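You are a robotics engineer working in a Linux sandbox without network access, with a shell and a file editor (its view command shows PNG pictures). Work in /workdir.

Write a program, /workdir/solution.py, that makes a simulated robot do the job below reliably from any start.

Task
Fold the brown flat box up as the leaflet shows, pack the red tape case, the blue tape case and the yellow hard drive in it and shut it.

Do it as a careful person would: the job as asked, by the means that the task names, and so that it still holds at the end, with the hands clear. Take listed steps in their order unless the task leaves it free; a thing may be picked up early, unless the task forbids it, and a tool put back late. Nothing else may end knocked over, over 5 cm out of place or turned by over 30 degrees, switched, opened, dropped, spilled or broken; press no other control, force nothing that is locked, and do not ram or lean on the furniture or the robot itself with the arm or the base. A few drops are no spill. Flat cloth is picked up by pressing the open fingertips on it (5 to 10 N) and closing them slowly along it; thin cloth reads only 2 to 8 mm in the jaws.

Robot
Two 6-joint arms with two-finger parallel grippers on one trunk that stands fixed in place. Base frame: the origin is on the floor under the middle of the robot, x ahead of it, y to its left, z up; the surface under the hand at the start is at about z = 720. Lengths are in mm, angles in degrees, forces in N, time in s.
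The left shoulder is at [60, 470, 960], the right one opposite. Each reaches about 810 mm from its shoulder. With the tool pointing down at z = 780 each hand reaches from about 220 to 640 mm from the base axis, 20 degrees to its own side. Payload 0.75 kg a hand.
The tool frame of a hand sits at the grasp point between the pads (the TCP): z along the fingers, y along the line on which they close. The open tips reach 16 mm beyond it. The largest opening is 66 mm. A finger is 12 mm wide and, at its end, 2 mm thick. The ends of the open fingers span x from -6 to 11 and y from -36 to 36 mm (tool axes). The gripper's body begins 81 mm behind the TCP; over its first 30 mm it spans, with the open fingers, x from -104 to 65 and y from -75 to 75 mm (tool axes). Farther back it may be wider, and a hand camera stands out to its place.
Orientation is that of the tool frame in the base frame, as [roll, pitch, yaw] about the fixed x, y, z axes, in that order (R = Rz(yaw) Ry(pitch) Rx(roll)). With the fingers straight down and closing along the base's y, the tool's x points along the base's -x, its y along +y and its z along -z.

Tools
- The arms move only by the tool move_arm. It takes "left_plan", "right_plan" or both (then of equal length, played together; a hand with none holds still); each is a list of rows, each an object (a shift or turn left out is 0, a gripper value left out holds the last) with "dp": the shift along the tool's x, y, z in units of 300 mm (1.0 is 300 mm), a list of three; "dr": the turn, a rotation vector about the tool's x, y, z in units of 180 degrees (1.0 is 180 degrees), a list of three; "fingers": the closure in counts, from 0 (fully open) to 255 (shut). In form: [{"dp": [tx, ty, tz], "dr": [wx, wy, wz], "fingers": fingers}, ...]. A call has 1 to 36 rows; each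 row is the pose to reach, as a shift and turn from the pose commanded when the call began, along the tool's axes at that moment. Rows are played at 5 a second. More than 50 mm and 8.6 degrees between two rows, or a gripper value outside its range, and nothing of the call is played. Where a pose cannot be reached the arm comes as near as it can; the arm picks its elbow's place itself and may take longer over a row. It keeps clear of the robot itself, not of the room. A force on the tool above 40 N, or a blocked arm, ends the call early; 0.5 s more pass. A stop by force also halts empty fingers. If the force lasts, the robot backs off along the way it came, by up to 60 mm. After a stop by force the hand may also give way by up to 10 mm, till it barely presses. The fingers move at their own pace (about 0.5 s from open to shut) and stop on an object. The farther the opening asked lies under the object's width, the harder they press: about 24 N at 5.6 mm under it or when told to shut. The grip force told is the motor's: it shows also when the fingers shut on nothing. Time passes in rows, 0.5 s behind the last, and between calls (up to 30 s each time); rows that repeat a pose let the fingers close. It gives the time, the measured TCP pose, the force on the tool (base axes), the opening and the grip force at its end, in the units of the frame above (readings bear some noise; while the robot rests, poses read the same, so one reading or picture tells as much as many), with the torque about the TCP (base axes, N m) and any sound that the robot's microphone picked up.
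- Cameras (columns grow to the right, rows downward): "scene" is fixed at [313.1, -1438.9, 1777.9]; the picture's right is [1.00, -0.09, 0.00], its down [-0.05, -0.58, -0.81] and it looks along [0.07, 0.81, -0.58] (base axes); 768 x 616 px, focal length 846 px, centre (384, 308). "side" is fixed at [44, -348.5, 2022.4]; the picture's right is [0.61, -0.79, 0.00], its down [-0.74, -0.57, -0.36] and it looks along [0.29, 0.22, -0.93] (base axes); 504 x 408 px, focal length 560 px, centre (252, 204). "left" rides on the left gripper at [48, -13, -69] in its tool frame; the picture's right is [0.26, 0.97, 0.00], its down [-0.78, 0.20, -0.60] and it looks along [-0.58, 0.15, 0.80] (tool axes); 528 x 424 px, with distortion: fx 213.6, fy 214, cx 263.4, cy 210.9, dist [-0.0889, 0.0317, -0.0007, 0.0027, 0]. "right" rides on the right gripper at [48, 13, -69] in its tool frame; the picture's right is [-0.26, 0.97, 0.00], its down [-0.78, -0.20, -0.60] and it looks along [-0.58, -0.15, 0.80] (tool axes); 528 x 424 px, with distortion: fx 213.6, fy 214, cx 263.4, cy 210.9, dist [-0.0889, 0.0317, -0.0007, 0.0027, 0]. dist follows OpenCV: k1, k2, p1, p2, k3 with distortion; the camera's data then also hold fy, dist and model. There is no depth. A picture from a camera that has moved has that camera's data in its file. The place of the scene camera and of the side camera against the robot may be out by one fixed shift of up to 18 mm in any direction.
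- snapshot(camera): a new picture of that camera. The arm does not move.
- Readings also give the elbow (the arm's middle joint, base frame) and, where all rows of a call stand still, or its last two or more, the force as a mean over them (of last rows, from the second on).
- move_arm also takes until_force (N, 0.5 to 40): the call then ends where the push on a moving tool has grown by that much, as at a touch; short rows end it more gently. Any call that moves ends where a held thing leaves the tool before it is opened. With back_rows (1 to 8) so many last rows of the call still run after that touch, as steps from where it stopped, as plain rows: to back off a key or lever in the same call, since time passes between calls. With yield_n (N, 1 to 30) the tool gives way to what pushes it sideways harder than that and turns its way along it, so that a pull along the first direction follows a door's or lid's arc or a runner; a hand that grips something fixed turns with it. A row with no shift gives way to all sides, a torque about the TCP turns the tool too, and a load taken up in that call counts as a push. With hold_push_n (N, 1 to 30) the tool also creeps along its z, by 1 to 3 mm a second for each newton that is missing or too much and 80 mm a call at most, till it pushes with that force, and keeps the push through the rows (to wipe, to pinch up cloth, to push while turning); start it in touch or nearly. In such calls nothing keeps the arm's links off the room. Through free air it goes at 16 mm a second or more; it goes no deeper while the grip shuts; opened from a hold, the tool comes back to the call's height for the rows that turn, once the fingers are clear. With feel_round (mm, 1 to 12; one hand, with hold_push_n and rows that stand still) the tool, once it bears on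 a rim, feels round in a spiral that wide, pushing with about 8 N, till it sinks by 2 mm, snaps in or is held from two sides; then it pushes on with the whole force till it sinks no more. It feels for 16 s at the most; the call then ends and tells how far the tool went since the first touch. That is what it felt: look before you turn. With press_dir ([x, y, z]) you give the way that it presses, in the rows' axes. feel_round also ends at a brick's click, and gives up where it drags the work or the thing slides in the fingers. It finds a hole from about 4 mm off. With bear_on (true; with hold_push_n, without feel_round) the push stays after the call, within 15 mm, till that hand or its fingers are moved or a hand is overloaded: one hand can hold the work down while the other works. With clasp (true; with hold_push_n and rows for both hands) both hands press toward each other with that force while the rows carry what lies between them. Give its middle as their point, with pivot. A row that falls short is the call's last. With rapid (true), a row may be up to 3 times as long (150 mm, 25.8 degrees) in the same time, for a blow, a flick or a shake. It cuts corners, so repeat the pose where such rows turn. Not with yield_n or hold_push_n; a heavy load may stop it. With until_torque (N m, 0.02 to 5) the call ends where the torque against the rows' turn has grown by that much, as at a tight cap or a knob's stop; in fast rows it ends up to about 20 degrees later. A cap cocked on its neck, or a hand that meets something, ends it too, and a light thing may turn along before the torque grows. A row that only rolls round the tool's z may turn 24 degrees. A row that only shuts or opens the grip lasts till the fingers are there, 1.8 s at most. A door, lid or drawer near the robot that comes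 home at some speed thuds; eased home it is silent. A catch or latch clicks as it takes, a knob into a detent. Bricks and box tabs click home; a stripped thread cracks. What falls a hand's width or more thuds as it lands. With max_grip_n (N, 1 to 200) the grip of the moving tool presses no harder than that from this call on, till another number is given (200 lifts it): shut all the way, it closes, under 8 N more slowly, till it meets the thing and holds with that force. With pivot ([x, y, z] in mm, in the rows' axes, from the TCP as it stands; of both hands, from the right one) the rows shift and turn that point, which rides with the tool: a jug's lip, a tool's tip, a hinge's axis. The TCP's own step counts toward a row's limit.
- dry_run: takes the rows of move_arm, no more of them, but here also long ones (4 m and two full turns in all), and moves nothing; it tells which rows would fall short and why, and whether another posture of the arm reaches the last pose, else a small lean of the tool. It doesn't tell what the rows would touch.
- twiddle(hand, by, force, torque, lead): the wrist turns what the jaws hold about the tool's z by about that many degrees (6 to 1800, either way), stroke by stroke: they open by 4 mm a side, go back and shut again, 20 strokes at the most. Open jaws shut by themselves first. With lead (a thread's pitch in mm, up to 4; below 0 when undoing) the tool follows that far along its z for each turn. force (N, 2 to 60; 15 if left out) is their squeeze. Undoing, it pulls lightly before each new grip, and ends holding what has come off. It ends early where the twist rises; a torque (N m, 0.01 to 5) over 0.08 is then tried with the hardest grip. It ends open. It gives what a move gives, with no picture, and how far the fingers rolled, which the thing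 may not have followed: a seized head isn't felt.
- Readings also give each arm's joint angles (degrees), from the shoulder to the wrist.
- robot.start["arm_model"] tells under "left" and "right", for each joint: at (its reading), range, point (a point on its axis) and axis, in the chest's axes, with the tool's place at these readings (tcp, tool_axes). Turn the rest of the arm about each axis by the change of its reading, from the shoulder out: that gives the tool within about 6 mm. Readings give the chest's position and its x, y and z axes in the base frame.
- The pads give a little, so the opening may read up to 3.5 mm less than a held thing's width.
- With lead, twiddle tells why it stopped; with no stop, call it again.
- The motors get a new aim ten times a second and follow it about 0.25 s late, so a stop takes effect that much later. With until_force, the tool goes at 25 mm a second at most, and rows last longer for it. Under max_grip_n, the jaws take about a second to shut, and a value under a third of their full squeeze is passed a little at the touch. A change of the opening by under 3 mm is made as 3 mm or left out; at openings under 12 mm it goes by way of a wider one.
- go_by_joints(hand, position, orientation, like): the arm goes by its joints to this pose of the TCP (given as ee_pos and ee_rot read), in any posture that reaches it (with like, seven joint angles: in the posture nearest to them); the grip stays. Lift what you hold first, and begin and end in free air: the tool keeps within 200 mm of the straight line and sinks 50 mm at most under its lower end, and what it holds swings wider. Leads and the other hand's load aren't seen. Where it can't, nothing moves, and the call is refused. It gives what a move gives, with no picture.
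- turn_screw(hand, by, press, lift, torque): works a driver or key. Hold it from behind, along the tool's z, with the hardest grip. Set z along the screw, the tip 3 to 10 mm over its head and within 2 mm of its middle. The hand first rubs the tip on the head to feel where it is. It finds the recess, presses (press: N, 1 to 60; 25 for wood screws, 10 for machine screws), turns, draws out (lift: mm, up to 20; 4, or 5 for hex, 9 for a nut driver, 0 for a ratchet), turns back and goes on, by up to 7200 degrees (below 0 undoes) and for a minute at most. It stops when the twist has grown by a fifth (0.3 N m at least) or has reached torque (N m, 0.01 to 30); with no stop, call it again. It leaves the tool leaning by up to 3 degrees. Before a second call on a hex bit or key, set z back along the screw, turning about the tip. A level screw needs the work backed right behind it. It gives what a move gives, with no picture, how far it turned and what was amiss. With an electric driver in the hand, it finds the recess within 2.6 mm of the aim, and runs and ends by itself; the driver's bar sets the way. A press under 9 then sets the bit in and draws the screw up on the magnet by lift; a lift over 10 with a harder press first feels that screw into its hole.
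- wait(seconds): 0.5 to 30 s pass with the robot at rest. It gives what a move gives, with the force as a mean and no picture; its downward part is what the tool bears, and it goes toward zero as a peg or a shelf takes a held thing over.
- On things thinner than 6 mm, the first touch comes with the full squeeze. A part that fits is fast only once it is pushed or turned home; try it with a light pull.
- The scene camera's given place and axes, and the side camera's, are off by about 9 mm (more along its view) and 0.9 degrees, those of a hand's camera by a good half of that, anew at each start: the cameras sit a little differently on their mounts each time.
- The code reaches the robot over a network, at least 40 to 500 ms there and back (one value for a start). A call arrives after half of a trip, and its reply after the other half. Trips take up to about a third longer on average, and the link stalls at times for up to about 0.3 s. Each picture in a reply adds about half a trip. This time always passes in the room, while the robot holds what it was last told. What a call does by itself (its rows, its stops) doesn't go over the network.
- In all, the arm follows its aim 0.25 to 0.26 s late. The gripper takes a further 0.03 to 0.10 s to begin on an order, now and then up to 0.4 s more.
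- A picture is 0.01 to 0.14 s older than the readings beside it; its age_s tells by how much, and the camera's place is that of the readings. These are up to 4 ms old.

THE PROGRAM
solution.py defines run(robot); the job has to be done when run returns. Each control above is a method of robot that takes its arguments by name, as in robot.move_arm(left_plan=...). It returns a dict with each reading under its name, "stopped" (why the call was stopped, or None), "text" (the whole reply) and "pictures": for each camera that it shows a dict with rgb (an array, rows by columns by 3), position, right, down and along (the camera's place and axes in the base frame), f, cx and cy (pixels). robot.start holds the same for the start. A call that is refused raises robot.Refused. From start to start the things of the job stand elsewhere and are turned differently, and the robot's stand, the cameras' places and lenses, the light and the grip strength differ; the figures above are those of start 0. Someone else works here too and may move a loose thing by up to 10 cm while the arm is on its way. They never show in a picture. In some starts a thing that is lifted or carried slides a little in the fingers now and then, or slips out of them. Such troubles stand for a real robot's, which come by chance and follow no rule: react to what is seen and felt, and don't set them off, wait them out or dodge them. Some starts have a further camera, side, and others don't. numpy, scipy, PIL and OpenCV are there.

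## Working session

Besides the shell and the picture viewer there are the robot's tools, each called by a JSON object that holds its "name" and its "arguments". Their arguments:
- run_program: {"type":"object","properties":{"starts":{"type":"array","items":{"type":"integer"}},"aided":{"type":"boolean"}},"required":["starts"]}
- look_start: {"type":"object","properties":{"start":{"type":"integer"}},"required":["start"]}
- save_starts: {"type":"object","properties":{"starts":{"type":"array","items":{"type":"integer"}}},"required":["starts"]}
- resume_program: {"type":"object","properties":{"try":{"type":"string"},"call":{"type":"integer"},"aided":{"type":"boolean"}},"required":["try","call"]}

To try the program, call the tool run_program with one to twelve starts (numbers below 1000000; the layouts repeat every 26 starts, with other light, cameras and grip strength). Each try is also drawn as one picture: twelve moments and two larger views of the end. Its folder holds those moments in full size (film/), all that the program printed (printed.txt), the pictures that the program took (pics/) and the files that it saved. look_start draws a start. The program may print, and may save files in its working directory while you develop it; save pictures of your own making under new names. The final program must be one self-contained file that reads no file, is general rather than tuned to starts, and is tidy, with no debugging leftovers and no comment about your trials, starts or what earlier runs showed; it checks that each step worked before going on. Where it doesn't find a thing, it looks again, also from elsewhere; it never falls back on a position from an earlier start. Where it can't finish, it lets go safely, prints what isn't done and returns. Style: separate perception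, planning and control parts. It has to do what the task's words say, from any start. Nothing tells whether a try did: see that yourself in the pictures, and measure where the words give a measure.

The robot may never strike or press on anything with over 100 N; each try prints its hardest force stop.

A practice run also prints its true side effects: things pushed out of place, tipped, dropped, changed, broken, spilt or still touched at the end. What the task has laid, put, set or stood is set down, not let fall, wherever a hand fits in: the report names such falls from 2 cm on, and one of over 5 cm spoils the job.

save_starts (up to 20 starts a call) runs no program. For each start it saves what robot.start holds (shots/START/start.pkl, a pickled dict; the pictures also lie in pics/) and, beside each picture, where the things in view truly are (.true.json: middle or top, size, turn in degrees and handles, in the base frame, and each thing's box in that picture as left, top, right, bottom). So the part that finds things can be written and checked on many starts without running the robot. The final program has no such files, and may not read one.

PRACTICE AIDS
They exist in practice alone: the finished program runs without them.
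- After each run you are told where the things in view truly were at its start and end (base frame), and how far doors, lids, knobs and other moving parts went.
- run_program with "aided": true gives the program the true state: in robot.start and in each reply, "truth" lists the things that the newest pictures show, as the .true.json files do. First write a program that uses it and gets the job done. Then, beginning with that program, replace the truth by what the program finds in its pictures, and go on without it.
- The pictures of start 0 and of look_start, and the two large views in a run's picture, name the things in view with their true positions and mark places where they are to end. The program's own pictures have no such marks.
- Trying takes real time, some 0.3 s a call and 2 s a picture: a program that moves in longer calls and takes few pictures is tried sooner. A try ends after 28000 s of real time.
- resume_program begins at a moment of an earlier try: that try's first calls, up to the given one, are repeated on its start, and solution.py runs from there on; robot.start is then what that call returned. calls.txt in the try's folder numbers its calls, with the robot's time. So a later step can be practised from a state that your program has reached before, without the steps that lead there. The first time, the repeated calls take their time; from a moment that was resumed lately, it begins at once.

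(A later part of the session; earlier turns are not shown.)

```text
truly, at the end (base frame, mm): brown flat box middle [406.0, -45.0, 721.0], turned -170.0 degrees; brown flat box inside top [406.0, -47.0, 723.0], turned -170.0 degrees; red synthesiser plug middle [442.0, -479.0, 727.0], turned -82.0 degrees; red synthesiser plug middle [441.0, -506.0, 727.0], turned -90.0 degrees; blue synthesiser plug middle [441.0, -548.0, 727.0], turned -90.0 degrees; small work board middle [347.0, 173.0, 726.0], turned -109.0 degrees; blue synthesiser plug middle [441.0, -590.0, 727.0], turned -90.0 degrees; brown flat box right back ear middle [343.0, -130.0, 743.0], turned to 89.4 degrees (shut 90.0, open 0.0); yellow synthesiser plug middle [441.0, -632.0, 727.0], turned -90.0 degrees; brown flat box back wall middle [419.0, -122.0, 743.0], turned to 87.2 degrees (shut 90.0, open 0.0); red synthesiser lead middle [580.0, -486.0, 723.0]; yellow synthesiser plug middle [441.0, -674.0, 727.0], turned -90.0 degrees; brown flat box right lid wing middle [311.0, -66.0, 745.0], turned to 90.4 degrees (shut 90.0, open 0.0); brown flat box right side middle [306.0, -62.0, 743.0], turned to 90.2 degrees (shut 90.0, open 0.0); blue synthesiser lead middle [580.0, -569.0, 723.0]; brown flat box lid middle [407.0, -52.0, 761.0], turned to 95.4 degrees (shut 90.0, open 0.0)
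truly, parts that move: brown flat box right side turns from 90 (shut) to 0 (open) degrees: 0 at the start, 0 to 160.9 on the way, 90.2 at the end; brown flat box back wall turns from 90 (shut) to 0 (open) degrees: -0 at the start, -0.4 to 90.7 on the way, 87.2 at the end; brown flat box right front ear turns from 90 (shut) to 0 (open) degrees: -0 at the start, -78.9 to 159.5 on the way, 89.6 at the end; brown flat box right back ear turns from 90 (shut) to 0 (open) degrees: 0 at the start, -78.9 to 163.3 on the way, 89.4 at the end; brown flat box front wall turns from 90 (shut) to 0 (open) degrees: -0 at the start, -1.1 to 90.8 on the way, 89.4 at the end; brown flat box wall top turns from 90 (shut) to 0 (open) degrees: -0 at the start, -0.4 to 123.4 on the way, 91.9 at the end; brown flat box inner wall turns from 90 (shut) to 0 (open) degrees: 0 at the start, -1 to 108.8 on the way, 88.7 at the end; brown flat box left side turns from 90 (shut) to 0 (open) degrees: 0 at the start, 0 to 159.8 on the way, 90 at the end
Done: look round.
Done: fold the sides up.
Done: turn the ears in.
Done: lock the front wall.
Done: bend the lid's flaps.
Done: square the back ears.
Done: raise the back wall.
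Done: pack the box.
Done: shut the box.
The box is folded, packed and shut.

start 129: the program ran to its end; ended at 1220 s after 871 calls; force stops 0; side effects: none; picture: runs/075_start129/film.png
truly, at the start (base frame, mm): brown flat box middle [446.0, -188.0, 721.0], turned 159.0 degrees; red tape case middle [452.0, 130.0, 740.0], turned -91.0 degrees; brown flat box inside top [446.0, -189.0, 723.0], turned 159.0 degrees; blue tape case middle [367.0, 132.0, 740.0], turned -91.0 degrees; yellow hard drive middle [282.0, 133.0, 740.0], turned -91.0 degrees; brown flat box back wall middle [411.0, -280.0, 721.0], turned to -0.0 degrees (shut 90.0, open 0.0); brown flat box left back ear middle [527.0, -323.0, 721.0], turned to 0.0 degrees (shut 90.0, open 0.0); brown flat box left side middle [562.0, -232.0, 721.0], turned to 0.0 degrees (shut 90.0, open 0.0); brown flat box lid middle [378.0, -366.0, 721.0], turned to 0.0 degrees (shut 90.0, open 0.0); brown flat box left lid wing middle [483.0, -409.0, 721.0], turned to 0.0 degrees (shut 90.0, open 0.0); brown flat box right back ear middle [297.0, -235.0, 721.0], turned to 0.0 degrees (shut 90.0, open 0.0); brown flat box right side middle [331.0, -144.0, 721.0], turned to 0.0 degrees (shut 90.0, open 0.0); brown flat box front wall middle [481.0, -96.0, 721.0], turned to -0.0 degrees (shut 90.0, open 0.0); brown flat box right lid wing middle [271.0, -329.0, 721.0], turned to 0.0 degrees (shut 90.0, open 0.0); brown flat box wall top middle [490.0, -73.0, 721.0], turned to -0.0 degrees (shut 90.0, open 0.0); brown flat box left front ear middle [597.0, -138.0, 721.0], turned to -0.0 degrees (shut 90.0, open 0.0)
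truly, at the end (base frame, mm): brown flat box middle [419.0, -74.0, 721.0], turned 163.0 degrees; red tape case middle [364.0, -57.0, 731.0], turned -107.0 degrees; brown flat box inside top [419.0, -76.0, 723.0], turned 163.0 degrees; blue tape case middle [472.0, -101.0, 731.0], turned -108.0 degrees; yellow hard drive middle [419.0, -77.0, 731.0], turned -107.0 degrees; brown flat box lid flap middle [337.0, -339.0, 755.0], turned to -0.8 degrees (shut 90.0, open 0.0); brown flat box right lid wing middle [271.0, -227.0, 758.0], turned to 94.2 degrees (shut 90.0, open 0.0); brown flat box lid middle [363.0, -255.0, 741.0], turned to -2.5 degrees (shut 90.0, open 0.0); brown flat box left lid wing middle [456.0, -284.0, 758.0], turned to 90.1 degrees (shut 90.0, open 0.0); red synthesiser plug middle [491.0, -514.0, 727.0], turned -90.0 degrees; brown flat box back wall middle [390.0, -168.0, 726.0], turned to 11.5 degrees (shut 90.0, open 0.0); red synthesiser plug middle [491.0, -556.0, 727.0], turned -90.0 degrees; brown flat box right back ear middle [323.0, -123.0, 743.0], turned to 84.9 degrees (shut 90.0, open 0.0); brown flat box left back ear middle [470.0, -169.0, 742.0], turned to 85.6 degrees (shut 90.0, open 0.0); small work board middle [368.0, 131.0, 726.0], turned -91.0 degrees; blue synthesiser plug middle [491.0, -598.0, 727.0], turned -90.0 degrees
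truly, parts that move: brown flat box back wall turns from 90 (shut) to 0 (open) degrees: -0 at the start, -0.6 to 61.2 on the way, 11.5 at the end; brown flat box left back ear turns from 90 (shut) to 0 (open) degrees: 0 at the start, -75.6 to 165.2 on the way, 85.6 at the end; brown flat box left side turns from 90 (shut) to 0 (open) degrees: 0 at the start, 0 to 159.7 on the way, 91.1 at the end; brown flat box lid turns from 90 (shut) to 0 (open) degrees: 0 at the start, -2.8 to 4 on the way, -2.5 at the end; brown flat box left lid wing turns from 90 (shut) to 0 (open) degrees: 0 at the start, 0 to 163.3 on the way, 90.1 at the end; brown flat box right back ear turns from 90 (shut) to 0 (open) degrees: 0 at the start, -75.8 to 156.8 on the way, 84.9 at the end; brown flat box right side turns from 90 (shut) to 0 (open) degrees: 0 at the start, 0 to 159.9 on the way, 89.8 at the end; brown flat box front wall turns from 90 (shut) to 0 (open) degrees: -0 at the start, -0.3 to 90.6 on the way, 89.3 at the end
Done: look round.
Done: fold the sides up.
Done: turn the ears in.
Done: lock the front wall.
Done: bend the lid's flaps.
Done: square the back ears.
Done: raise the back wall.
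Done: pack the box.
shut the lid: no hand can get at the work
shut the lid: no hand can get at the work
shut the lid: no hand can get at the work
shut the lid: no hand can get at the work
shut the lid: no hand can get at the work
shut the lid: no hand can get at the work
Stopped: could not shut the lid. Not done: shut the box.

start 113: the program ran to its end; ended at 1358 s after 907 calls; force stops 0; side effects: none; picture: runs/075_start113/film.png
truly, at the start (base frame, mm): brown flat box middle [410.0, -17.0, 721.0], turned -171.0 degrees; red tape case middle [304.0, 240.0, 740.0], turned 142.0 degrees; brown flat box inside top [411.0, -19.0, 723.0], turned -171.0 degrees; blue tape case middle [356.0, 306.0, 740.0], turned 142.0 degrees; yellow hard drive middle [409.0, 373.0, 740.0], turned 142.0 degrees; brown flat box right side middle [289.0, -36.0, 721.0], turned to 0.0 degrees (shut 90.0, open 0.0); brown flat box right front ear middle [274.0, 64.0, 721.0], turned to -0.0 degrees (shut 90.0, open 0.0); brown flat box front wall middle [396.0, 80.0, 721.0], turned to -0.0 degrees (shut 90.0, open 0.0); brown flat box right back ear middle [303.0, -132.0, 721.0], turned to 0.0 degrees (shut 90.0, open 0.0); brown flat box wall top middle [392.0, 105.0, 721.0], turned to -0.0 degrees (shut 90.0, open 0.0); brown flat box inner wall middle [388.0, 129.0, 721.0], turned to 0.0 degrees (shut 90.0, open 0.0); brown flat box back wall middle [425.0, -114.0, 721.0], turned to -0.0 degrees (shut 90.0, open 0.0); small work board middle [356.0, 306.0, 726.0], turned 142.0 degrees; brown flat box right lid wing middle [327.0, -226.0, 721.0], turned to 0.0 degrees (shut 90.0, open 0.0); brown flat box left side middle [532.0, 1.0, 721.0], turned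 to 0.0 degrees (shut 90.0, open 0.0); brown flat box left front ear middle [517.0, 100.0, 721.0], turned to -0.0 degrees (shut 90.0, open 0.0)
truly, at the end (base frame, mm): brown flat box middle [410.0, -22.0, 721.0], turned -177.0 degrees; brown flat box inside top [410.0, -23.0, 723.0], turned -177.0 degrees; small work board middle [356.0, 306.0, 726.0], turned 142.0 degrees; red synthesiser plug middle [441.0, -406.0, 727.0], turned -90.0 degrees; red synthesiser plug middle [441.0, -364.0, 727.0], turned -90.0 degrees; blue synthesiser plug middle [441.0, -448.0, 727.0], turned -90.0 degrees; blue synthesiser plug middle [441.0, -490.0, 727.0], turned -90.0 degrees; yellow synthesiser plug middle [441.0, -532.0, 727.0], turned -90.0 degrees; yellow synthesiser plug middle [441.0, -574.0, 727.0], turned -90.0 degrees; green synthesiser plug middle [441.0, -616.0, 727.0], turned -90.0 degrees; red synthesiser lead middle [580.0, -385.0, 723.0]; blue synthesiser lead middle [580.0, -469.0, 723.0]; green synthesiser plug middle [441.0, -658.0, 727.0], turned -90.0 degrees; brown flat box back wall middle [415.0, -99.0, 743.0], turned to 87.2 degrees (shut 90.0, open 0.0); yellow synthesiser lead middle [580.0, -553.0, 723.0]; brown flat box wall top middle [406.0, 52.0, 765.0], turned to 85.4 degrees (shut 90.0, open 0.0)
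truly, parts that move: brown flat box right side turns from 90 (shut) to 0 (open) degrees: 0 at the start, 0 to 159.6 on the way, 90.5 at the end; brown flat box right front ear turns from 90 (shut) to 0 (open) degrees: -0 at the start, -75.3 to 165 on the way, 89.6 at the end; brown flat box front wall turns from 90 (shut) to 0 (open) degrees: -0 at the start, -1.8 to 90.6 on the way, 89.3 at the end; brown flat box right back ear turns from 90 (shut) to 0 (open) degrees: 0 at the start, -75.2 to 163.5 on the way, 89.4 at the end; brown flat box wall top turns from 90 (shut) to 0 (open) degrees: -0 at the start, -0 to 119 on the way, 85.4 at the end; brown flat box inner wall turns from 90 (shut) to 0 (open) degrees: 0 at the start, -1.3 to 108.5 on the way, 93.6 at the end; brown flat box back wall turns from 90 (shut) to 0 (open) degrees: -0 at the start, -7.2 to 90.6 on the way, 87.2 at the end; brown flat box right lid wing turns from 90 (shut) to 0 (open) degrees: 0 at the start, 0 to 162.3 on the way, 90.8 at the end
Done: look round.
Done: fold the sides up.
Done: turn the ears in.
Done: lock the front wall.
Done: bend the lid's flaps.
Done: square the back ears.
Done: raise the back wall.
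Done: pack the box.
Done: shut the box.
The box is folded, packed and shut.

start 106: the program ran to its end; ended at 1327 s after 846 calls; force stops 0; side effects: none; picture: runs/075_start106/film.png
truly, at the start (base frame, mm): brown flat box middle [514.0, -208.0, 721.0], turned -172.0 degrees; red tape case middle [552.0, 232.0, 740.0], turned -40.0 degrees; brown flat box inside top [514.0, -210.0, 723.0], turned -172.0 degrees; blue tape case middle [498.0, 166.0, 740.0], turned -40.0 degrees; yellow hard drive middle [443.0, 101.0, 740.0], turned -40.0 degrees; brown flat box right side middle [392.0, -224.0, 721.0], turned to 0.0 degrees (shut 90.0, open 0.0); brown flat box right front ear middle [379.0, -125.0, 721.0], turned to -0.0 degrees (shut 90.0, open 0.0); brown flat box right back ear middle [405.0, -321.0, 721.0], turned to 0.0 degrees (shut 90.0, open 0.0); small work board middle [498.0, 166.0, 726.0], turned -40.0 degrees; brown flat box front wall middle [501.0, -111.0, 721.0], turned to -0.0 degrees (shut 90.0, open 0.0); brown flat box back wall middle [527.0, -306.0, 721.0], turned to -0.0 degrees (shut 90.0, open 0.0); brown flat box wall top middle [498.0, -86.0, 721.0], turned to -0.0 degrees (shut 90.0, open 0.0); brown flat box right lid wing middle [427.0, -416.0, 721.0], turned to 0.0 degrees (shut 90.0, open 0.0); brown flat box inner wall middle [495.0, -62.0, 721.0], turned to 0.0 degrees (shut 90.0, open 0.0); brown flat box lid middle [539.0, -398.0, 721.0], turned to 0.0 degrees (shut 90.0, open 0.0); brown flat box left side middle [636.0, -192.0, 721.0], turned to 0.0 degrees (shut 90.0, open 0.0)
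truly, at the end (base frame, mm): brown flat box middle [341.0, -67.0, 721.0], turned -153.0 degrees; red tape case middle [293.0, -95.0, 731.0], turned -60.0 degrees; brown flat box inside top [342.0, -68.0, 723.0], turned -153.0 degrees; blue tape case middle [395.0, -45.0, 731.0], turned -64.0 degrees; yellow hard drive middle [339.0, -72.0, 731.0], turned -61.0 degrees; brown flat box right back ear middle [305.0, -167.0, 743.0], turned to 89.3 degrees (shut 90.0, open 0.0); brown flat box back wall middle [376.0, -136.0, 743.0], turned to 87.2 degrees (shut 90.0, open 0.0); red synthesiser plug middle [541.0, -514.0, 727.0], turned -90.0 degrees; brown flat box right lid wing middle [257.0, -114.0, 745.0], turned to 91.1 degrees (shut 90.0, open 0.0); brown flat box right side middle [251.0, -112.0, 743.0], turned to 89.7 degrees (shut 90.0, open 0.0); red synthesiser plug middle [541.0, -556.0, 727.0], turned -90.0 degrees; brown flat box lid middle [345.0, -73.0, 761.0], turned to 95.4 degrees (shut 90.0, open 0.0); small work board middle [498.0, 166.0, 726.0], turned -40.0 degrees; blue synthesiser plug middle [541.0, -598.0, 727.0], turned -90.0 degrees; brown flat box left back ear middle [443.0, -98.0, 742.0], turned to 89.4 degrees (shut 90.0, open 0.0); blue synthesiser plug middle [541.0, -640.0, 727.0], turned -90.0 degrees
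truly, parts that move: brown flat box right side turns from 90 (shut) to 0 (open) degrees: 0 at the start, 0 to 158.3 on the way, 89.7 at the end; brown flat box right front ear turns from 90 (shut) to 0 (open) degrees: -0 at the start, -71.3 to 165 on the way, 89.6 at the end; brown flat box right back ear turns from 90 (shut) to 0 (open) degrees: 0 at the start, -71.3 to 162.3 on the way, 89.3 at the end; brown flat box front wall turns from 90 (shut) to 0 (open) degrees: -0 at the start, -0.7 to 90.6 on the way, 89.3 at the end; brown flat box back wall turns from 90 (shut) to 0 (open) degrees: -0 at the start, -0.4 to 90.6 on the way, 87.2 at the end; brown flat box wall top turns from 90 (shut) to 0 (open) degrees: -0 at the start, -0.1 to 119.7 on the way, 92 at the end; brown flat box right lid wing turns from 90 (shut) to 0 (open) degrees: 0 at the start, 0 to 158.8 on the way, 91.1 at the end; brown flat box inner wall turns from 90 (shut) to 0 (open) degrees: 0 at the start, -1 to 109.2 on the way, 87.1 at the end
Done: look round.
Done: fold the sides up.
Done: turn the ears in.
Done: lock the front wall.
Done: bend the lid's flaps.
Done: square the back ears.
Done: raise the back wall.
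Done: pack the box.
Done: shut the box.
The box is folded, packed and shut.

start 108: the program ran to its end; ended at 1512 s after 924 calls; force stops 1, the hardest at 40 N; side effects: none; picture: runs/075_start108/film.png
truly, at the start (base frame, mm): brown flat box middle [410.0, -228.0, 721.0], turned 158.0 degrees; red tape case middle [285.0, 173.0, 740.0], turned 11.0 degrees; brown flat box inside top [410.0, -230.0, 723.0], turned 158.0 degrees; blue tape case middle [301.0, 90.0, 740.0], turned 11.0 degrees; yellow hard drive middle [316.0, 6.0, 740.0], turned 11.0 degrees; small work board middle [301.0, 90.0, 726.0], turned 11.0 degrees; brown flat box right side middle [296.0, -182.0, 721.0], turned to 0.0 degrees (shut 90.0, open 0.0); brown flat box front wall middle [447.0, -137.0, 721.0], turned to -0.0 degrees (shut 90.0, open 0.0); brown flat box right front ear middle [334.0, -89.0, 721.0], turned to -0.0 degrees (shut 90.0, open 0.0); brown flat box back wall middle [373.0, -319.0, 721.0], turned to -0.0 degrees (shut 90.0, open 0.0); brown flat box right back ear middle [260.0, -273.0, 721.0], turned to 0.0 degrees (shut 90.0, open 0.0); brown flat box wall top middle [457.0, -114.0, 721.0], turned to -0.0 degrees (shut 90.0, open 0.0); brown flat box inner wall middle [466.0, -92.0, 721.0], turned to 0.0 degrees (shut 90.0, open 0.0); brown flat box left side middle [524.0, -275.0, 721.0], turned to 0.0 degrees (shut 90.0, open 0.0); brown flat box left front ear middle [562.0, -182.0, 721.0], turned to -0.0 degrees (shut 90.0, open 0.0); brown flat box left back ear middle [487.0, -365.0, 721.0], turned to 0.0 degrees (shut 90.0, open 0.0)
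truly, at the end (base frame, mm): brown flat box middle [389.0, -135.0, 721.0], turned -163.0 degrees; red tape case middle [330.0, -157.0, 731.0], turned 107.0 degrees; brown flat box inside top [389.0, -137.0, 723.0], turned -163.0 degrees; blue tape case middle [444.0, -124.0, 731.0], turned 106.0 degrees; yellow hard drive middle [390.0, -141.0, 731.0], turned -74.0 degrees; brown flat box right back ear middle [336.0, -228.0, 743.0], turned to 89.4 degrees (shut 90.0, open 0.0); brown flat box back wall middle [411.0, -210.0, 743.0], turned to 87.2 degrees (shut 90.0, open 0.0); brown flat box right lid wing middle [297.0, -168.0, 745.0], turned to 88.8 degrees (shut 90.0, open 0.0); brown flat box right side middle [292.0, -165.0, 743.0], turned to 90.2 degrees (shut 90.0, open 0.0); red synthesiser plug middle [441.0, -564.0, 727.0], turned -90.0 degrees; brown flat box lid middle [391.0, -142.0, 761.0], turned to 95.4 degrees (shut 90.0, open 0.0); red synthesiser plug middle [441.0, -606.0, 727.0], turned -90.0 degrees; brown flat box left back ear middle [483.0, -183.0, 742.0], turned to 89.4 degrees (shut 90.0, open 0.0); blue synthesiser plug middle [441.0, -648.0, 727.0], turned -90.0 degrees; small work board middle [306.0, 96.0, 726.0], turned 11.0 degrees; brown flat box wall top middle [367.0, -65.0, 764.0], turned to 95.0 degrees (shut 90.0, open 0.0)
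truly, parts that move: brown flat box right side turns from 90 (shut) to 0 (open) degrees: 0 at the start, 0 to 159.9 on the way, 90.2 at the end; brown flat box front wall turns from 90 (shut) to 0 (open) degrees: -0 at the start, -0.8 to 90.9 on the way, 89.3 at the end; brown flat box right front ear turns from 90 (shut) to 0 (open) degrees: -0 at the start, -76.2 to 160.7 on the way, 89.6 at the end; brown flat box back wall turns from 90 (shut) to 0 (open) degrees: -0 at the start, -0.4 to 90.6 on the way, 87.2 at the end; brown flat box right back ear turns from 90 (shut) to 0 (open) degrees: 0 at the start, -76.2 to 163.6 on the way, 89.4 at the end; brown flat box wall top turns from 90 (shut) to 0 (open) degrees: -0 at the start, -0.4 to 119.8 on the way, 95 at the end; brown flat box inner wall turns from 90 (shut) to 0 (open) degrees: 0 at the start, -1.3 to 107.7 on the way, 84 at the end; brown flat box left side turns from 90 (shut) to 0 (open) degrees: 0 at the start, 0 to 157.7 on the way, 91 at the end
Done: look round.
Done: fold the sides up.
Done: turn the ears in.
Done: lock the front wall.
Done: bend the lid's flaps.
Done: square the back ears.
Done: raise the back wall.
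draw the work board back: a move ended early: stopped in row 4 (left hand): the force on the tool passed its limit at 40 N (the readings are from after the stop); the commanded pose is now the measured one
Done: pack the box.
Done: shut the box.
The box is folded, packed and shut.
```

```bash
pkill -f 'free -m'; sort -n /tmp/mem.txt | tail -1; wc -l /tmp/mem.txt; cd /workdir/runs; ls 075_start129 | head; ls 075_start129/film; tail -5 075_start129/calls.txt | cut -c1-200; python3 -c "
from PIL import Image;print(Image.open('075_start129/film.png').size)"
```

```text
3006
135 /tmp/mem.txt
calls.txt
film
film.png
pics
printed.txt
solution.py
00_0s.png
01_396s.png
02_608s.png
03_815s.png
04_904s.png
05_971s.png
06_1028s.png
07_1057s.png
08_1083s.png
09_1159s.png
10_1190s.png
11_1220s.png
867 1205.1 s snapshot
868 1212.5 s snapshot
869 1212.6 s snapshot
870 1212.7 s snapshot
871 1220.0 s go_by_joints
(1280, 1000)
```

View /workdir/runs/075_start129/film.png

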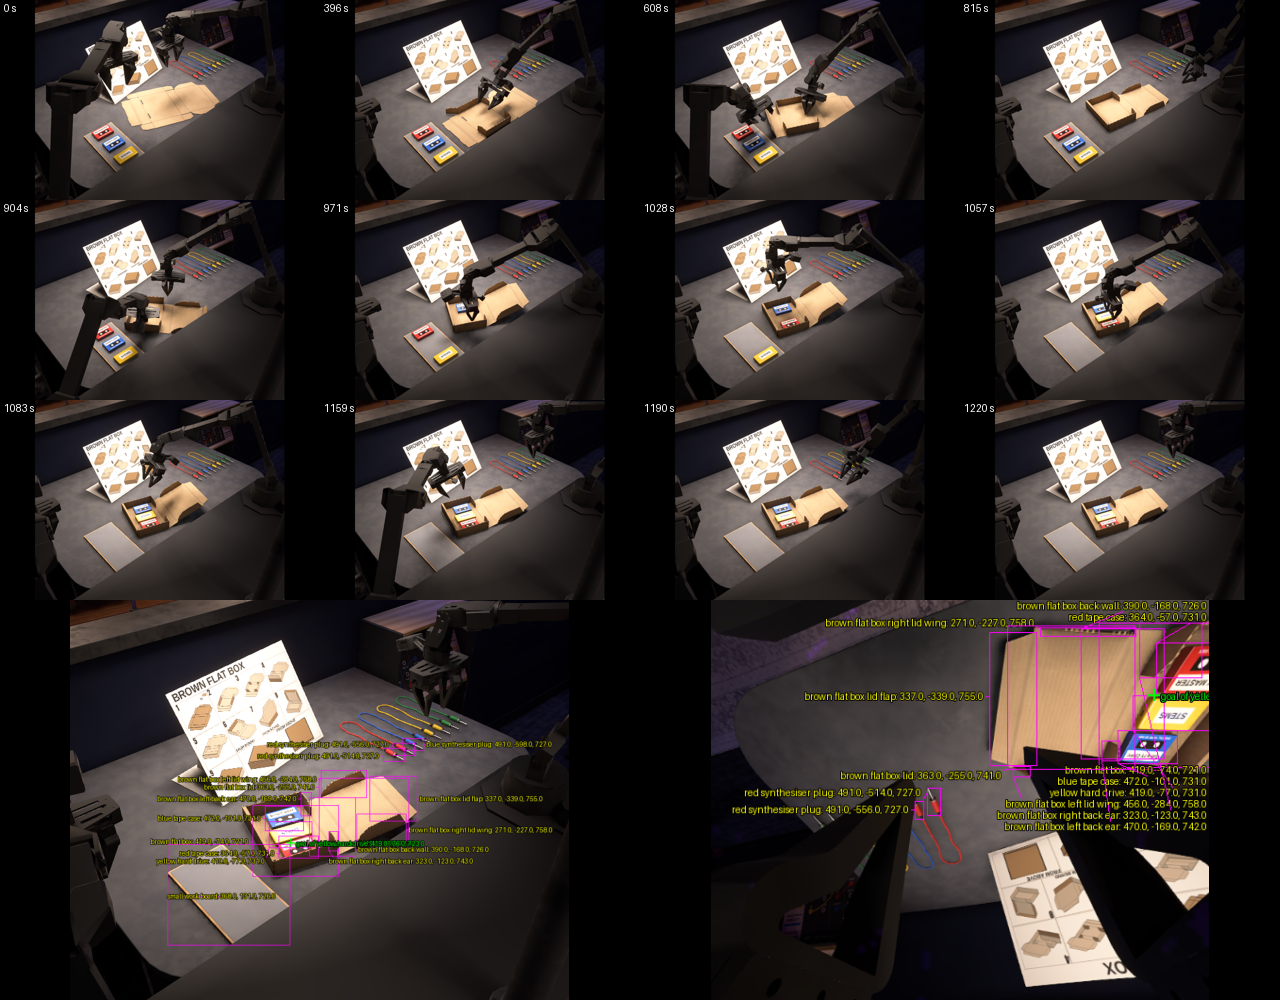

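```bash
cd /workdir; cat runs/075_start129/printed.txt | head -50; ls runs/075_start129/film runs/075_start129 | head -40; ls runs/075_start129/pics | wc -l; wc -l src/*.py
```

```text
Done: look round.
Done: fold the sides up.
Done: turn the ears in.
Done: lock the front wall.
Done: bend the lid's flaps.
Done: square the back ears.
Done: raise the back wall.
Done: pack the box.
shut the lid: no hand can get at the work
shut the lid: no hand can get at the work
shut the lid: no hand can get at the work
shut the lid: no hand can get at the work
shut the lid: no hand can get at the work
shut the lid: no hand can get at the work
Stopped: could not shut the lid. Not done: shut the box.
runs/075_start129:
calls.txt
film
film.png
pics
printed.txt
solution.py

runs/075_start129/film:
00_0s.png
01_396s.png
02_608s.png
03_815s.png
04_904s.png
05_971s.png
06_1028s.png
07_1057s.png
08_1083s.png
09_1159s.png
10_1190s.png
11_1220s.png
686
    32 src/00_head.py
   141 src/10_geometry.py
   150 src/20_arms.py
   168 src/30_box.py
   184 src/40_views.py
   346 src/42_shapes.py
   237 src/45_eyes.py
   492 src/50_motions.py
   326 src/55_choice.py
   229 src/60_control.py
   325 src/70_hands.py
   366 src/80_fold.py
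   110 src/85_pack.py
    22 src/90_run.py
  3128 total
```

```bash
cd /workdir; cat src/80_fold.py
```

```text
# ======================================================================================================
# The job
# ======================================================================================================

SQUEEZE, EDGE_PINCH = 8, 11
PINCH_DEPTHS = {"side": 4.0, "top": 4.0, "wing": 5.0, "tuck": 6.0}     # a flat flap is held by jaws so much narrower
LEAD_RANGE = [-20, 0, 0], [0, 0, 10]       # so far a hand may aim beyond its place on the front wall
SETTING = 8.0       # seconds for which a crease is held bent, so that it springs back less
LOCKED = {"front": 89.0, "top": 81.0, "inner": 97.0,
          **dict.fromkeys(["left side", "right side", "left front ear", "right front ear"], 90.0)}
SPRUNG = dict(zip(FRONT, FRONT_RESTS[0]))


def spring_back(angle):
    """Where a crease comes to rest after it has been bent to this angle."""
    return max(0.62 * angle - 8, 0.0)


class Folder(Worker):
    """The folding steps of the leaflet."""

    def bend_to(self, name, goal, attempt, what, tries):
        """Works on a crease until it rests at a goal. An attempt that ends just short of it lowers it a little."""
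        def lenient():
            nonlocal goal
            attempt()
            goal -= 1.5 * (goal - 8 < self.scene.bend(name) < goal)

        self.until(lambda: self.scene.bend(name) >= goal, lenient, what, tries, FRONT if name == "front" else (name,))

    # ---- sides, wings and the tuck flap

    def fold_flap(self, name, goal, end):
        """Where pinching the edge of a flat flap has gained little, the next attempt takes it for a raised one."""
        def attempt():
            nonlocal stalled
            before = self.scene.bend(name)
            rest = max(before, FLAT + 1 if stalled and before > FLAT / 2 else 0.0)
            plan = self.hands.prepare(Step(list(flap_plans(name, rest, end))))
            self.roll_flap(plan.side, plan.style, name, rest, end)
            self.hands.inspect(name)
            stalled = rest <= FLAT and self.scene.bend(name) < before + 8

        stalled = False
        self.bend_to(name, goal, attempt, f"fold the {name} up", 20)

    def fold_sides(self):
        for name in ("right side", "left side"):
            self.fold_flap(name, 85, 160)

    def crease_lid_flaps(self):
        """The wings and the tuck flap are bent while the lid lies flat, where a finger can hold it down."""
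        for name in ("right wing", "left wing"):
            self.fold_flap(name, 87, 150)
        self.fold_flap("tuck", 45, 100)
        self.scene.fast.update(["right wing", "left wing", "tuck"])

    def roll_flap(self, side, jaws, name, rest, end):
        arm, length = self.rig.arms[side], flap_length(name)
        start = flap_start(jaws, length, rest)
        self.hands.land(side, start.moved(self.scene.box), press=9 if rest <= FLAT else 14)
        try:
            roll = flap_roll(jaws, length, rest, start.gap - 5, end)
            if rest <= FLAT:
                self.lift_flat_flap(side, jaws, name, rest)
            else:
                self.turn_raised_flap(side, roll)
            self.expect(name, max(spring_back(max(roll)), rest), max(roll))
            self.rig.follow(side, [arm.key.pressing(LIGHT_PRESS)], fingers=False)
        except Mishap as mishap:
            print(f"the {name}: {mishap}")
        arm.wanted_gap = arm.gap
        if arm.gap > 14 or rest > FLAT:
            self.release_flap(side, jaws)
        self.hands.rise(side)

    def release_flap(self, side, jaws):
        """Hands that still have the flap between their fingers would take the box along, so this is seen through."""
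        arm = self.rig.arms[side]
        for _ in range(3):
            try:
                keys = flap_release(jaws, inv(self.scene.box) @ arm.pose, min(arm.gap, OPEN))
                return self.rig.follow(side, self.hands.on_box(keys), max_grip_n=200)
            except Mishap as mishap:
                print(f"letting a flap go: {mishap}")
                arm.wanted_gap = arm.gap

    def expect(self, name, bend, furthest):
        """Notes where a flap should have come to rest. The ears of a side that was laid on the floor stand out."""
        self.angles[name] += bend - self.scene.bend(name)
        if furthest > 140:
            self.angles.update({ear: -35.0 for ear in EARS if PANELS[ear].parent == name})

    def lift_flat_flap(self, side, jaws, name, rest):
        """The jaws feel for the edge gently, and then keep their opening, so that they cannot snap shut."""
        arm, length = self.rig.arms[side], flap_length(name)
        self.rig.grip(side, 0, force=EDGE_PINCH, rows=1)
        if arm.gap < length - 5:
            raise Mishap("the finger missed the edge")
        keys = self.hands.on_box(flap_roll(jaws, length, rest, arm.gap, 180).values())
        out = (self.scene.box @ jaws.crease)[:3, 0]
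        shift = pose(out * ((apply(arm.pose, TIP) - apply(keys[0].pose, TIP)) @ out))
        self.scene.box, keys = shift @ self.scene.box, [key.moved(shift) for key in keys]
        self.rig.follow(side, keys[:2], turn=3, fingers=False)
        if arm.gap < length - 6:
            raise Mishap("the edge slipped")
        arm.wanted_gap = arm.gap - PINCH_DEPTHS[name.split()[-1]]
        self.rig.follow(side, keys[2:], turn=9, fingers=False, max_grip_n=200)

    def turn_raised_flap(self, side, roll):
        tight = lambda low, high, by: self.hands.on_box([key._replace(gap=key.gap - by) for angle, key in roll.items()
                                                         if low <= angle < high])
        self.rig.follow(side, tight(0, 113, 5), turn=5, max_grip_n=SQUEEZE)
        if max(roll) >= 113:
            self.rig.follow(side, tight(113, 180, 2.5), max_grip_n=200)
            self.rig.call("wait", seconds=SETTING)

    # ---- the ears

    def ear_step(self, name):
        return Step(list(ear_plans(name, self.ear_start(name))), HOLDS + FRONT_HOLDS)

    def ear_start(self, name):
        """An angle that is safely outside an ear. A side wall that leans out takes the ear's top along."""
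        lean = max(90 - self.angles[PANELS[name].parent], 0)
        return self.angles[name] - np.interp(self.angles[name], [0, 40], [20 + lean, 14])

    def pinch_step(self, name):
        return Step(list(ear_pinch_plans(name, max(self.angles[name], 62))), HOLDS + FRONT_HOLDS)

    def fold_ears(self):
        ears = sorted(EARS, key=lambda name: "front" in name)
        for index, name in enumerate(ears):
            steps = lambda: [*map(self.ear_step, ears[index:]), *map(self.pinch_step, ears[max(index, 2):])]
            self.bend_to(name, 62, lambda: self.turn_ear(name, steps()), f"turn the {name} in", 6)
            if "front" in name:
                gaps = iter((14, 11, 8))
                with contextlib.suppress(Stuck):
                    self.bend_to(name, 82, lambda: self.pinch_ear(name, next(gaps)), f"square the {name}", 3)
        self.hands.let_go()

    def turn_ear(self, name, steps):
        plan = self.hands.prepare(*steps)
        way = lambda *span: self.hands.on_box(ear_way(name, plan.style, np.linspace(*span)))
        keys = way(self.ear_start(name), EAR_END, 14)
        self.rig.grip(plan.side, keys[0].gap, rows=1)
        self.rig.follow(plan.side, [keys[0].above(HOVER + 10), keys[0].above(15)], step=20)
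        self.rig.follow(plan.side, keys, dwell=10)
        back = way(EAR_END, 62, 5)
        self.rig.follow(plan.side, back + [back[-1].above(HOVER + 10)], step=20)
        self.angles[name] = 78.0
        self.hands.inspect(name)

    def pinch_ear(self, name, gap):
        plan = self.hands.prepare(self.pinch_step(name))
        keys = self.hands.on_box(ear_pinch(plan.style, self.angles[name], gap))
        self.hands.land(plan.side, keys[0], within=2)
        self.rig.follow(plan.side, keys[1:], step=9, dwell=8)
        self.rig.follow(plan.side, [keys[2], keys[1], keys[1].toward(keys[0], 0.5), keys[0].above(HOVER)], step=16)
        self.angles[name] = 88.0
        self.hands.inspect(name)

    # ---- the front

    def front_rolled(self):
        return self.angles["front"] > 80 and self.scene.bend("top") > 160

    def close_front(self):
        """The front holds only once its tabs have clicked home."""
        def attempt():
            if self.angles["front"] < 16:
                self.fold_flap("top", 56, 122)
                self.bend_to("front", 16, self.lift_front, "lift the front wall", 5)
            rest = min(self.angles["front"], SPRUNG["front"])
            jaws = self.hands.prepare(Step(list(front_plans(rest)), REAR_HOLDS)).style
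            self.roll_front(jaws, rest)
            self.seat_front(jaws)
            self.hands.inspect(*FRONT)

        self.rig.heard = ""
        self.until(lambda: self.front_rolled() and "click" in self.rig.heard, attempt, "lock the front wall", 7, FRONT)
        self.angles.update(LOCKED)
        self.scene.fast.update(LOCKED)

    def lift_front(self):
        top = self.scene.bend("top")
        lifting, rolling = (Step(list(plans), REAR_HOLDS) for plans in (front_lift_plans(top), front_plans(28)))
        jaws = self.hands.prepare(lifting, rolling).style
        keys = self.hands.on_box(front_lift(jaws, top))
        self.rig.grip("left", keys[0].gap, rows=1)
        self.rig.follow("left", [backed_off(keys[0], 60), keys[0]], step=15)
        self.rig.grip("left", 0)
        self.rig.follow("left", keys[1:] + keys[-1:] * 5 + [keys[4], backed_off(keys[3], 0)], step=8, fingers=False)
        self.rig.grip("left", 34, rows=2)
        self.rig.follow("left", [backed_off(keys[3], 50)], step=20, fingers=False)
        self.angles.update(front=28.0, top=min(self.angles["top"], 62))
        self.hands.inspect("front", "top")

    def roll_front(self, jaws, rest):
        """The wall has to stand upright while the inner wall is bent. So the hand aims farther in and higher by as much
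        as the fingertip that backs it lags."""
        rig, arm, crease = self.rig, self.rig.arms["left"], self.scene.box @ jaws.crease
        raising, rolling = self.hands.on_box(front_raise(jaws, rest)), self.hands.on_box(front_roll(jaws))
        lag = lambda: apply(inv(crease) @ arm.pose, TIP + [0, jaws.flip * arm.gap / 2, 0]) - [CARD / 2, 0, BACKING]
        follow = lambda keys: rig.follow("left", [key.moved(pose(crease[:3, :3] @ lead)) for key in keys], step=8)
        rig.grip("left", OPEN, rows=1)
        rig.follow("left", raising[:2], step=20)
        rig.settle("left", 2.0)
        self.angles.update(SPRUNG)
        lead = np.zeros(3)
        for keys in (raising[2:], rolling[:2], rolling[2:]):
            follow(keys)
            for _ in range(3):
                if lag()[0] > 3:
                    lead = np.clip(lead - lag(), *LEAD_RANGE)
                    follow(keys[-1:])
            lead[0] -= min(lag()[0] + 1, 0)
            if lag()[0] > 9:
                raise Mishap("the front wall does not stand up")

    def seat_front(self, jaws):
        """The tabs drop into their slots under the press, or as the jaws ease. These open before the hand stops
        pressing, or it would lever the box up."""
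        rig, arm = self.rig, self.rig.arms["left"]
        follow = lambda keys, **options: rig.follow("left", self.hands.on_box(keys), **options)
        for height in (9, 7, 11, 8):
            squeeze = Squeeze.of(jaws, height)
            follow(squeeze.down, step=4, dwell=1)
            if arm.gap > 32:
                raise Mishap("the inner wall stands across the jaws")
            rig.settle("left", 2.5)
            follow(squeeze.shut, step=3, dwell=3)
            for _ in range(5):
                if 11 < arm.gap < 25:
                    follow(squeeze.rock, step=4, dwell=2)
            if arm.gap < 14:
                self.angles.update(LOCKED)
                follow(squeeze.seat, step=4, dwell=2)
                rig.grip("left", 0, force=12)
            else:
                follow([squeeze.seat[0].pressing(4)])
            rig.grip("left", max(arm.gap + 8, 22))
            if "click" in rig.heard:
                break
        self.hands.rise("left", 30 if "click" in rig.heard else OPEN)

    # ---- the back wall and the lid

    def square_back_ears(self):
        def attempt():
            plan = self.hands.prepare(Step(list(ear_squaring_plans(name, self.angles[name])), HOLDS))
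            way = lambda *span: self.hands.on_box(ear_squaring(name, plan.style, np.linspace(*span)))
            end = next(ends)
            keys = way(self.angles[name] - 16, end, 10)
            self.hands.land(plan.side, keys[0], within=2)
            self.rig.follow(plan.side, keys[1:])
            self.rig.settle(plan.side, 2)
            back = way(end, 76, 6)
            self.rig.follow(plan.side, back + [back[-1].above(HOVER)], step=20)
            self.angles[name] = 92.0
            self.hands.inspect(name)

        for name in ("right back ear", "left back ear"):
            ends = iter(SQUARE_END + np.array([0, 5, 8, 8, 8]))
            self.bend_to(name, 85, attempt, f"square the {name}", 5)

    def raise_lid(self):
        def attempt():
            rest = self.angles["back"]
            plan = self.hands.prepare(Step(list(lid_lift_plans(rest)), HOLDS))
            side, end = plan.side, plan.style[3]
            way = lambda *span: self.hands.on_box(lid_lift(plan.style, np.linspace(*span)))
            first = way(rest, rest, 1)[0]._replace(push=NO_PUSH)
            self.rig.grip(side, first.gap, rows=1)
            self.rig.follow(side, [backed_off(first, HOVER), first], step=20)
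            self.rig.grip(side, 0, force=16)
            self.rig.follow(side, way(rest, end, 12)[1:], step=20, fingers=False, dwell=10)
            back = [key._replace(push=NO_PUSH) for key in way(end, spring_back(end), 5)]
            self.rig.follow(side, back, step=20, fingers=False)
            self.rig.grip(side, first.gap, rows=2)
            self.rig.follow(side, [backed_off(back[-1], 45)], step=20)
            self.angles["back"] = spring_back(end)
            self.hands.inspect("back", "lid")

        self.bend_to("back", 25, attempt, "raise the back wall", 5)
        self.hands.let_go()

    def lid_turn(self):
        return self.angles["back"] + self.angles["lid"]

    def shut(self):
        attempt = lambda: self.press_lid() if self.lid_turn() > AJAR + 4 else self.lower_lid()
        self.until(lambda: self.lid_turn() > 176, attempt, "shut the lid", 7, ("back", "lid", "tuck"))

    def lower_lid(self):
        hands, rig, rest, right = self.hands, self.rig, self.lid_turn(), self.rig.arms["right"]
        jaws = hands.prepare(Step(list(lid_sweep_plans(rest)), list(stop_plans(self.angles["tuck"])))).style
        way = lambda *span: hands.on_box(lid_sweep(jaws, np.linspace(*span)))
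        keys, plan, stop = way(rest - 22, 142, 16), hands.hold, rig.arms["left"].key.above(0)
        rig.grip("right", 0, rows=1)
        rig.follow("right", [backed_off(keys[0], 110), keys[0].above(0), *keys[1:]], step=15)
        hands.hold = None
        rig.follow("left", [stop, stop.above(4), backed_off(stop.above(4), 70)], step=20)
        aim = AJAR - 6
        for _ in range(4):
            rig.follow("right", way(aim, aim, 1), step=4)
            turn = turn_under(jaws, inv(self.scene.box) @ right.pose, right.gap)
            if AJAR - 7 < turn < AJAR + 2:
                break
            aim += AJAR - 3 - turn
        self.angles.update(back=90.0, lid=turn - 90)
        self.tuck_in(plan.style, jaws)

    def tuck_in(self, jaws, sweeping):
        """The left hand bends the tuck flap in against the right one, and takes the lid down with it."""
        rig, rest, turn, box = self.rig, self.angles["tuck"], self.lid_turn(), self.scene.box
        left, right, across, extra = rig.arms["left"], rig.arms["right"], box[:3, 1], 0.0
        backstop = right.key

        def push(*keys, **options):
            keys = [key.moved(pose(across * extra) @ box) for key in keys]
            stops = [backstop._replace(push=-across * (key.push @ across) - 3 * UP) for key in keys]
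            rig.follow_both({"left": keys, "right": stops}, step=5, **options)

        clear = on_tuck(jaws, turn, rest - 30, 16).moved(box)
        rig.grip("left", clear.gap, rows=1)
        rig.follow("left", [backed_off(clear, 30), clear], step=20)
        rig.settle("left", 2.5)
        push(on_tuck(jaws, turn, rest, 16), on_tuck(jaws, turn, (rest + TUCK_IN) / 2, 16, (-9, -3)),
             on_tuck(jaws, AJAR, TUCK_IN, 0, (-11, -3)), dwell=2)
        for _ in range(3):
            short = (right.miss - left.miss) @ across - extra
            if short < 2.5:
                break
            extra += short
            push(on_tuck(jaws, AJAR, TUCK_IN, 0, (-11, -3)))
        for _ in range(3):
            push(on_tuck(jaws, TUCKED, TUCK_IN, 0, (-11, -6)))
            if left.miss[2] < 7:
                break
            extra += 4
            push(on_tuck(jaws, AJAR, TUCK_IN, 0, (-11, -3)))
        key, home = left.key.above(0), on_shut_lid(jaws).moved(box)
        behind = self.hands.on_box(lid_sweep(sweeping, [TUCKED - 3]))[0]
        rig.follow_both({"left": [key.above(2), backed_off(key.above(2), 34)], "right": [backstop.above(0), behind]})
        rig.grip("left", 0)
        rig.follow("left", [home.above(42), home.above(24)], step=20)
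        rig.follow("left", [home.above(12).pressing(6), home.pressing(12)], step=5)
        rig.call("wait", seconds=30)
        rig.follow("right", [right.key.above(0), backed_off(right.key, 45)])
        self.release_lid("left")

    def release_lid(self, side):
        self.hands.rise(side)
        self.angles.update(back=88.0, lid=91.0, tuck=88.0)
        self.hands.inspect("back", "lid", "tuck")

    def press_lid(self):
        plan = self.hands.prepare(Step(list(lid_press_plans())))
        key = self.hands.on_box(plan.keys)[-1]
        self.rig.grip(plan.side, 0, rows=1)
        self.rig.follow(plan.side, [key.above(HOVER + 25), key.above(35)], step=20)
        self.rig.follow(plan.side, [key.above(20).pressing(6), key.pressing(14)], step=5)
        self.rig.call("wait", seconds=20)
        self.release_lid(plan.side)
```

```bash
cd /workdir; cat src/90_run.py
```

```text
def job(hands):
    """The steps of the job, in their order."""
    folder = Folder(hands)
    return {"look round": Surveyor(hands).survey, "fold the sides up": folder.fold_sides,
            "turn the ears in": folder.fold_ears, "lock the front wall": folder.close_front,
            "bend the lid's flaps": folder.crease_lid_flaps, "square the back ears": folder.square_back_ears,
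            "raise the back wall": folder.raise_lid, "pack the box": Packer(hands).pack, "shut the box": folder.shut}


def run(robot):
    rig, scene = Rig(robot), Scene()
    hands = Hands(rig, Eyes(rig, scene, robot.start), scene)
    steps = job(hands)
    try:
        for what, step in list(steps.items()):
            step()
            del steps[what]
            print(f"Done: {what}.")
        print("The box is folded, packed and shut.")
    except (Stuck, Mishap) as trouble:
        print(f"Stopped: {trouble}. Not done: {', '.join(steps)}.")
    hands.retire()
```

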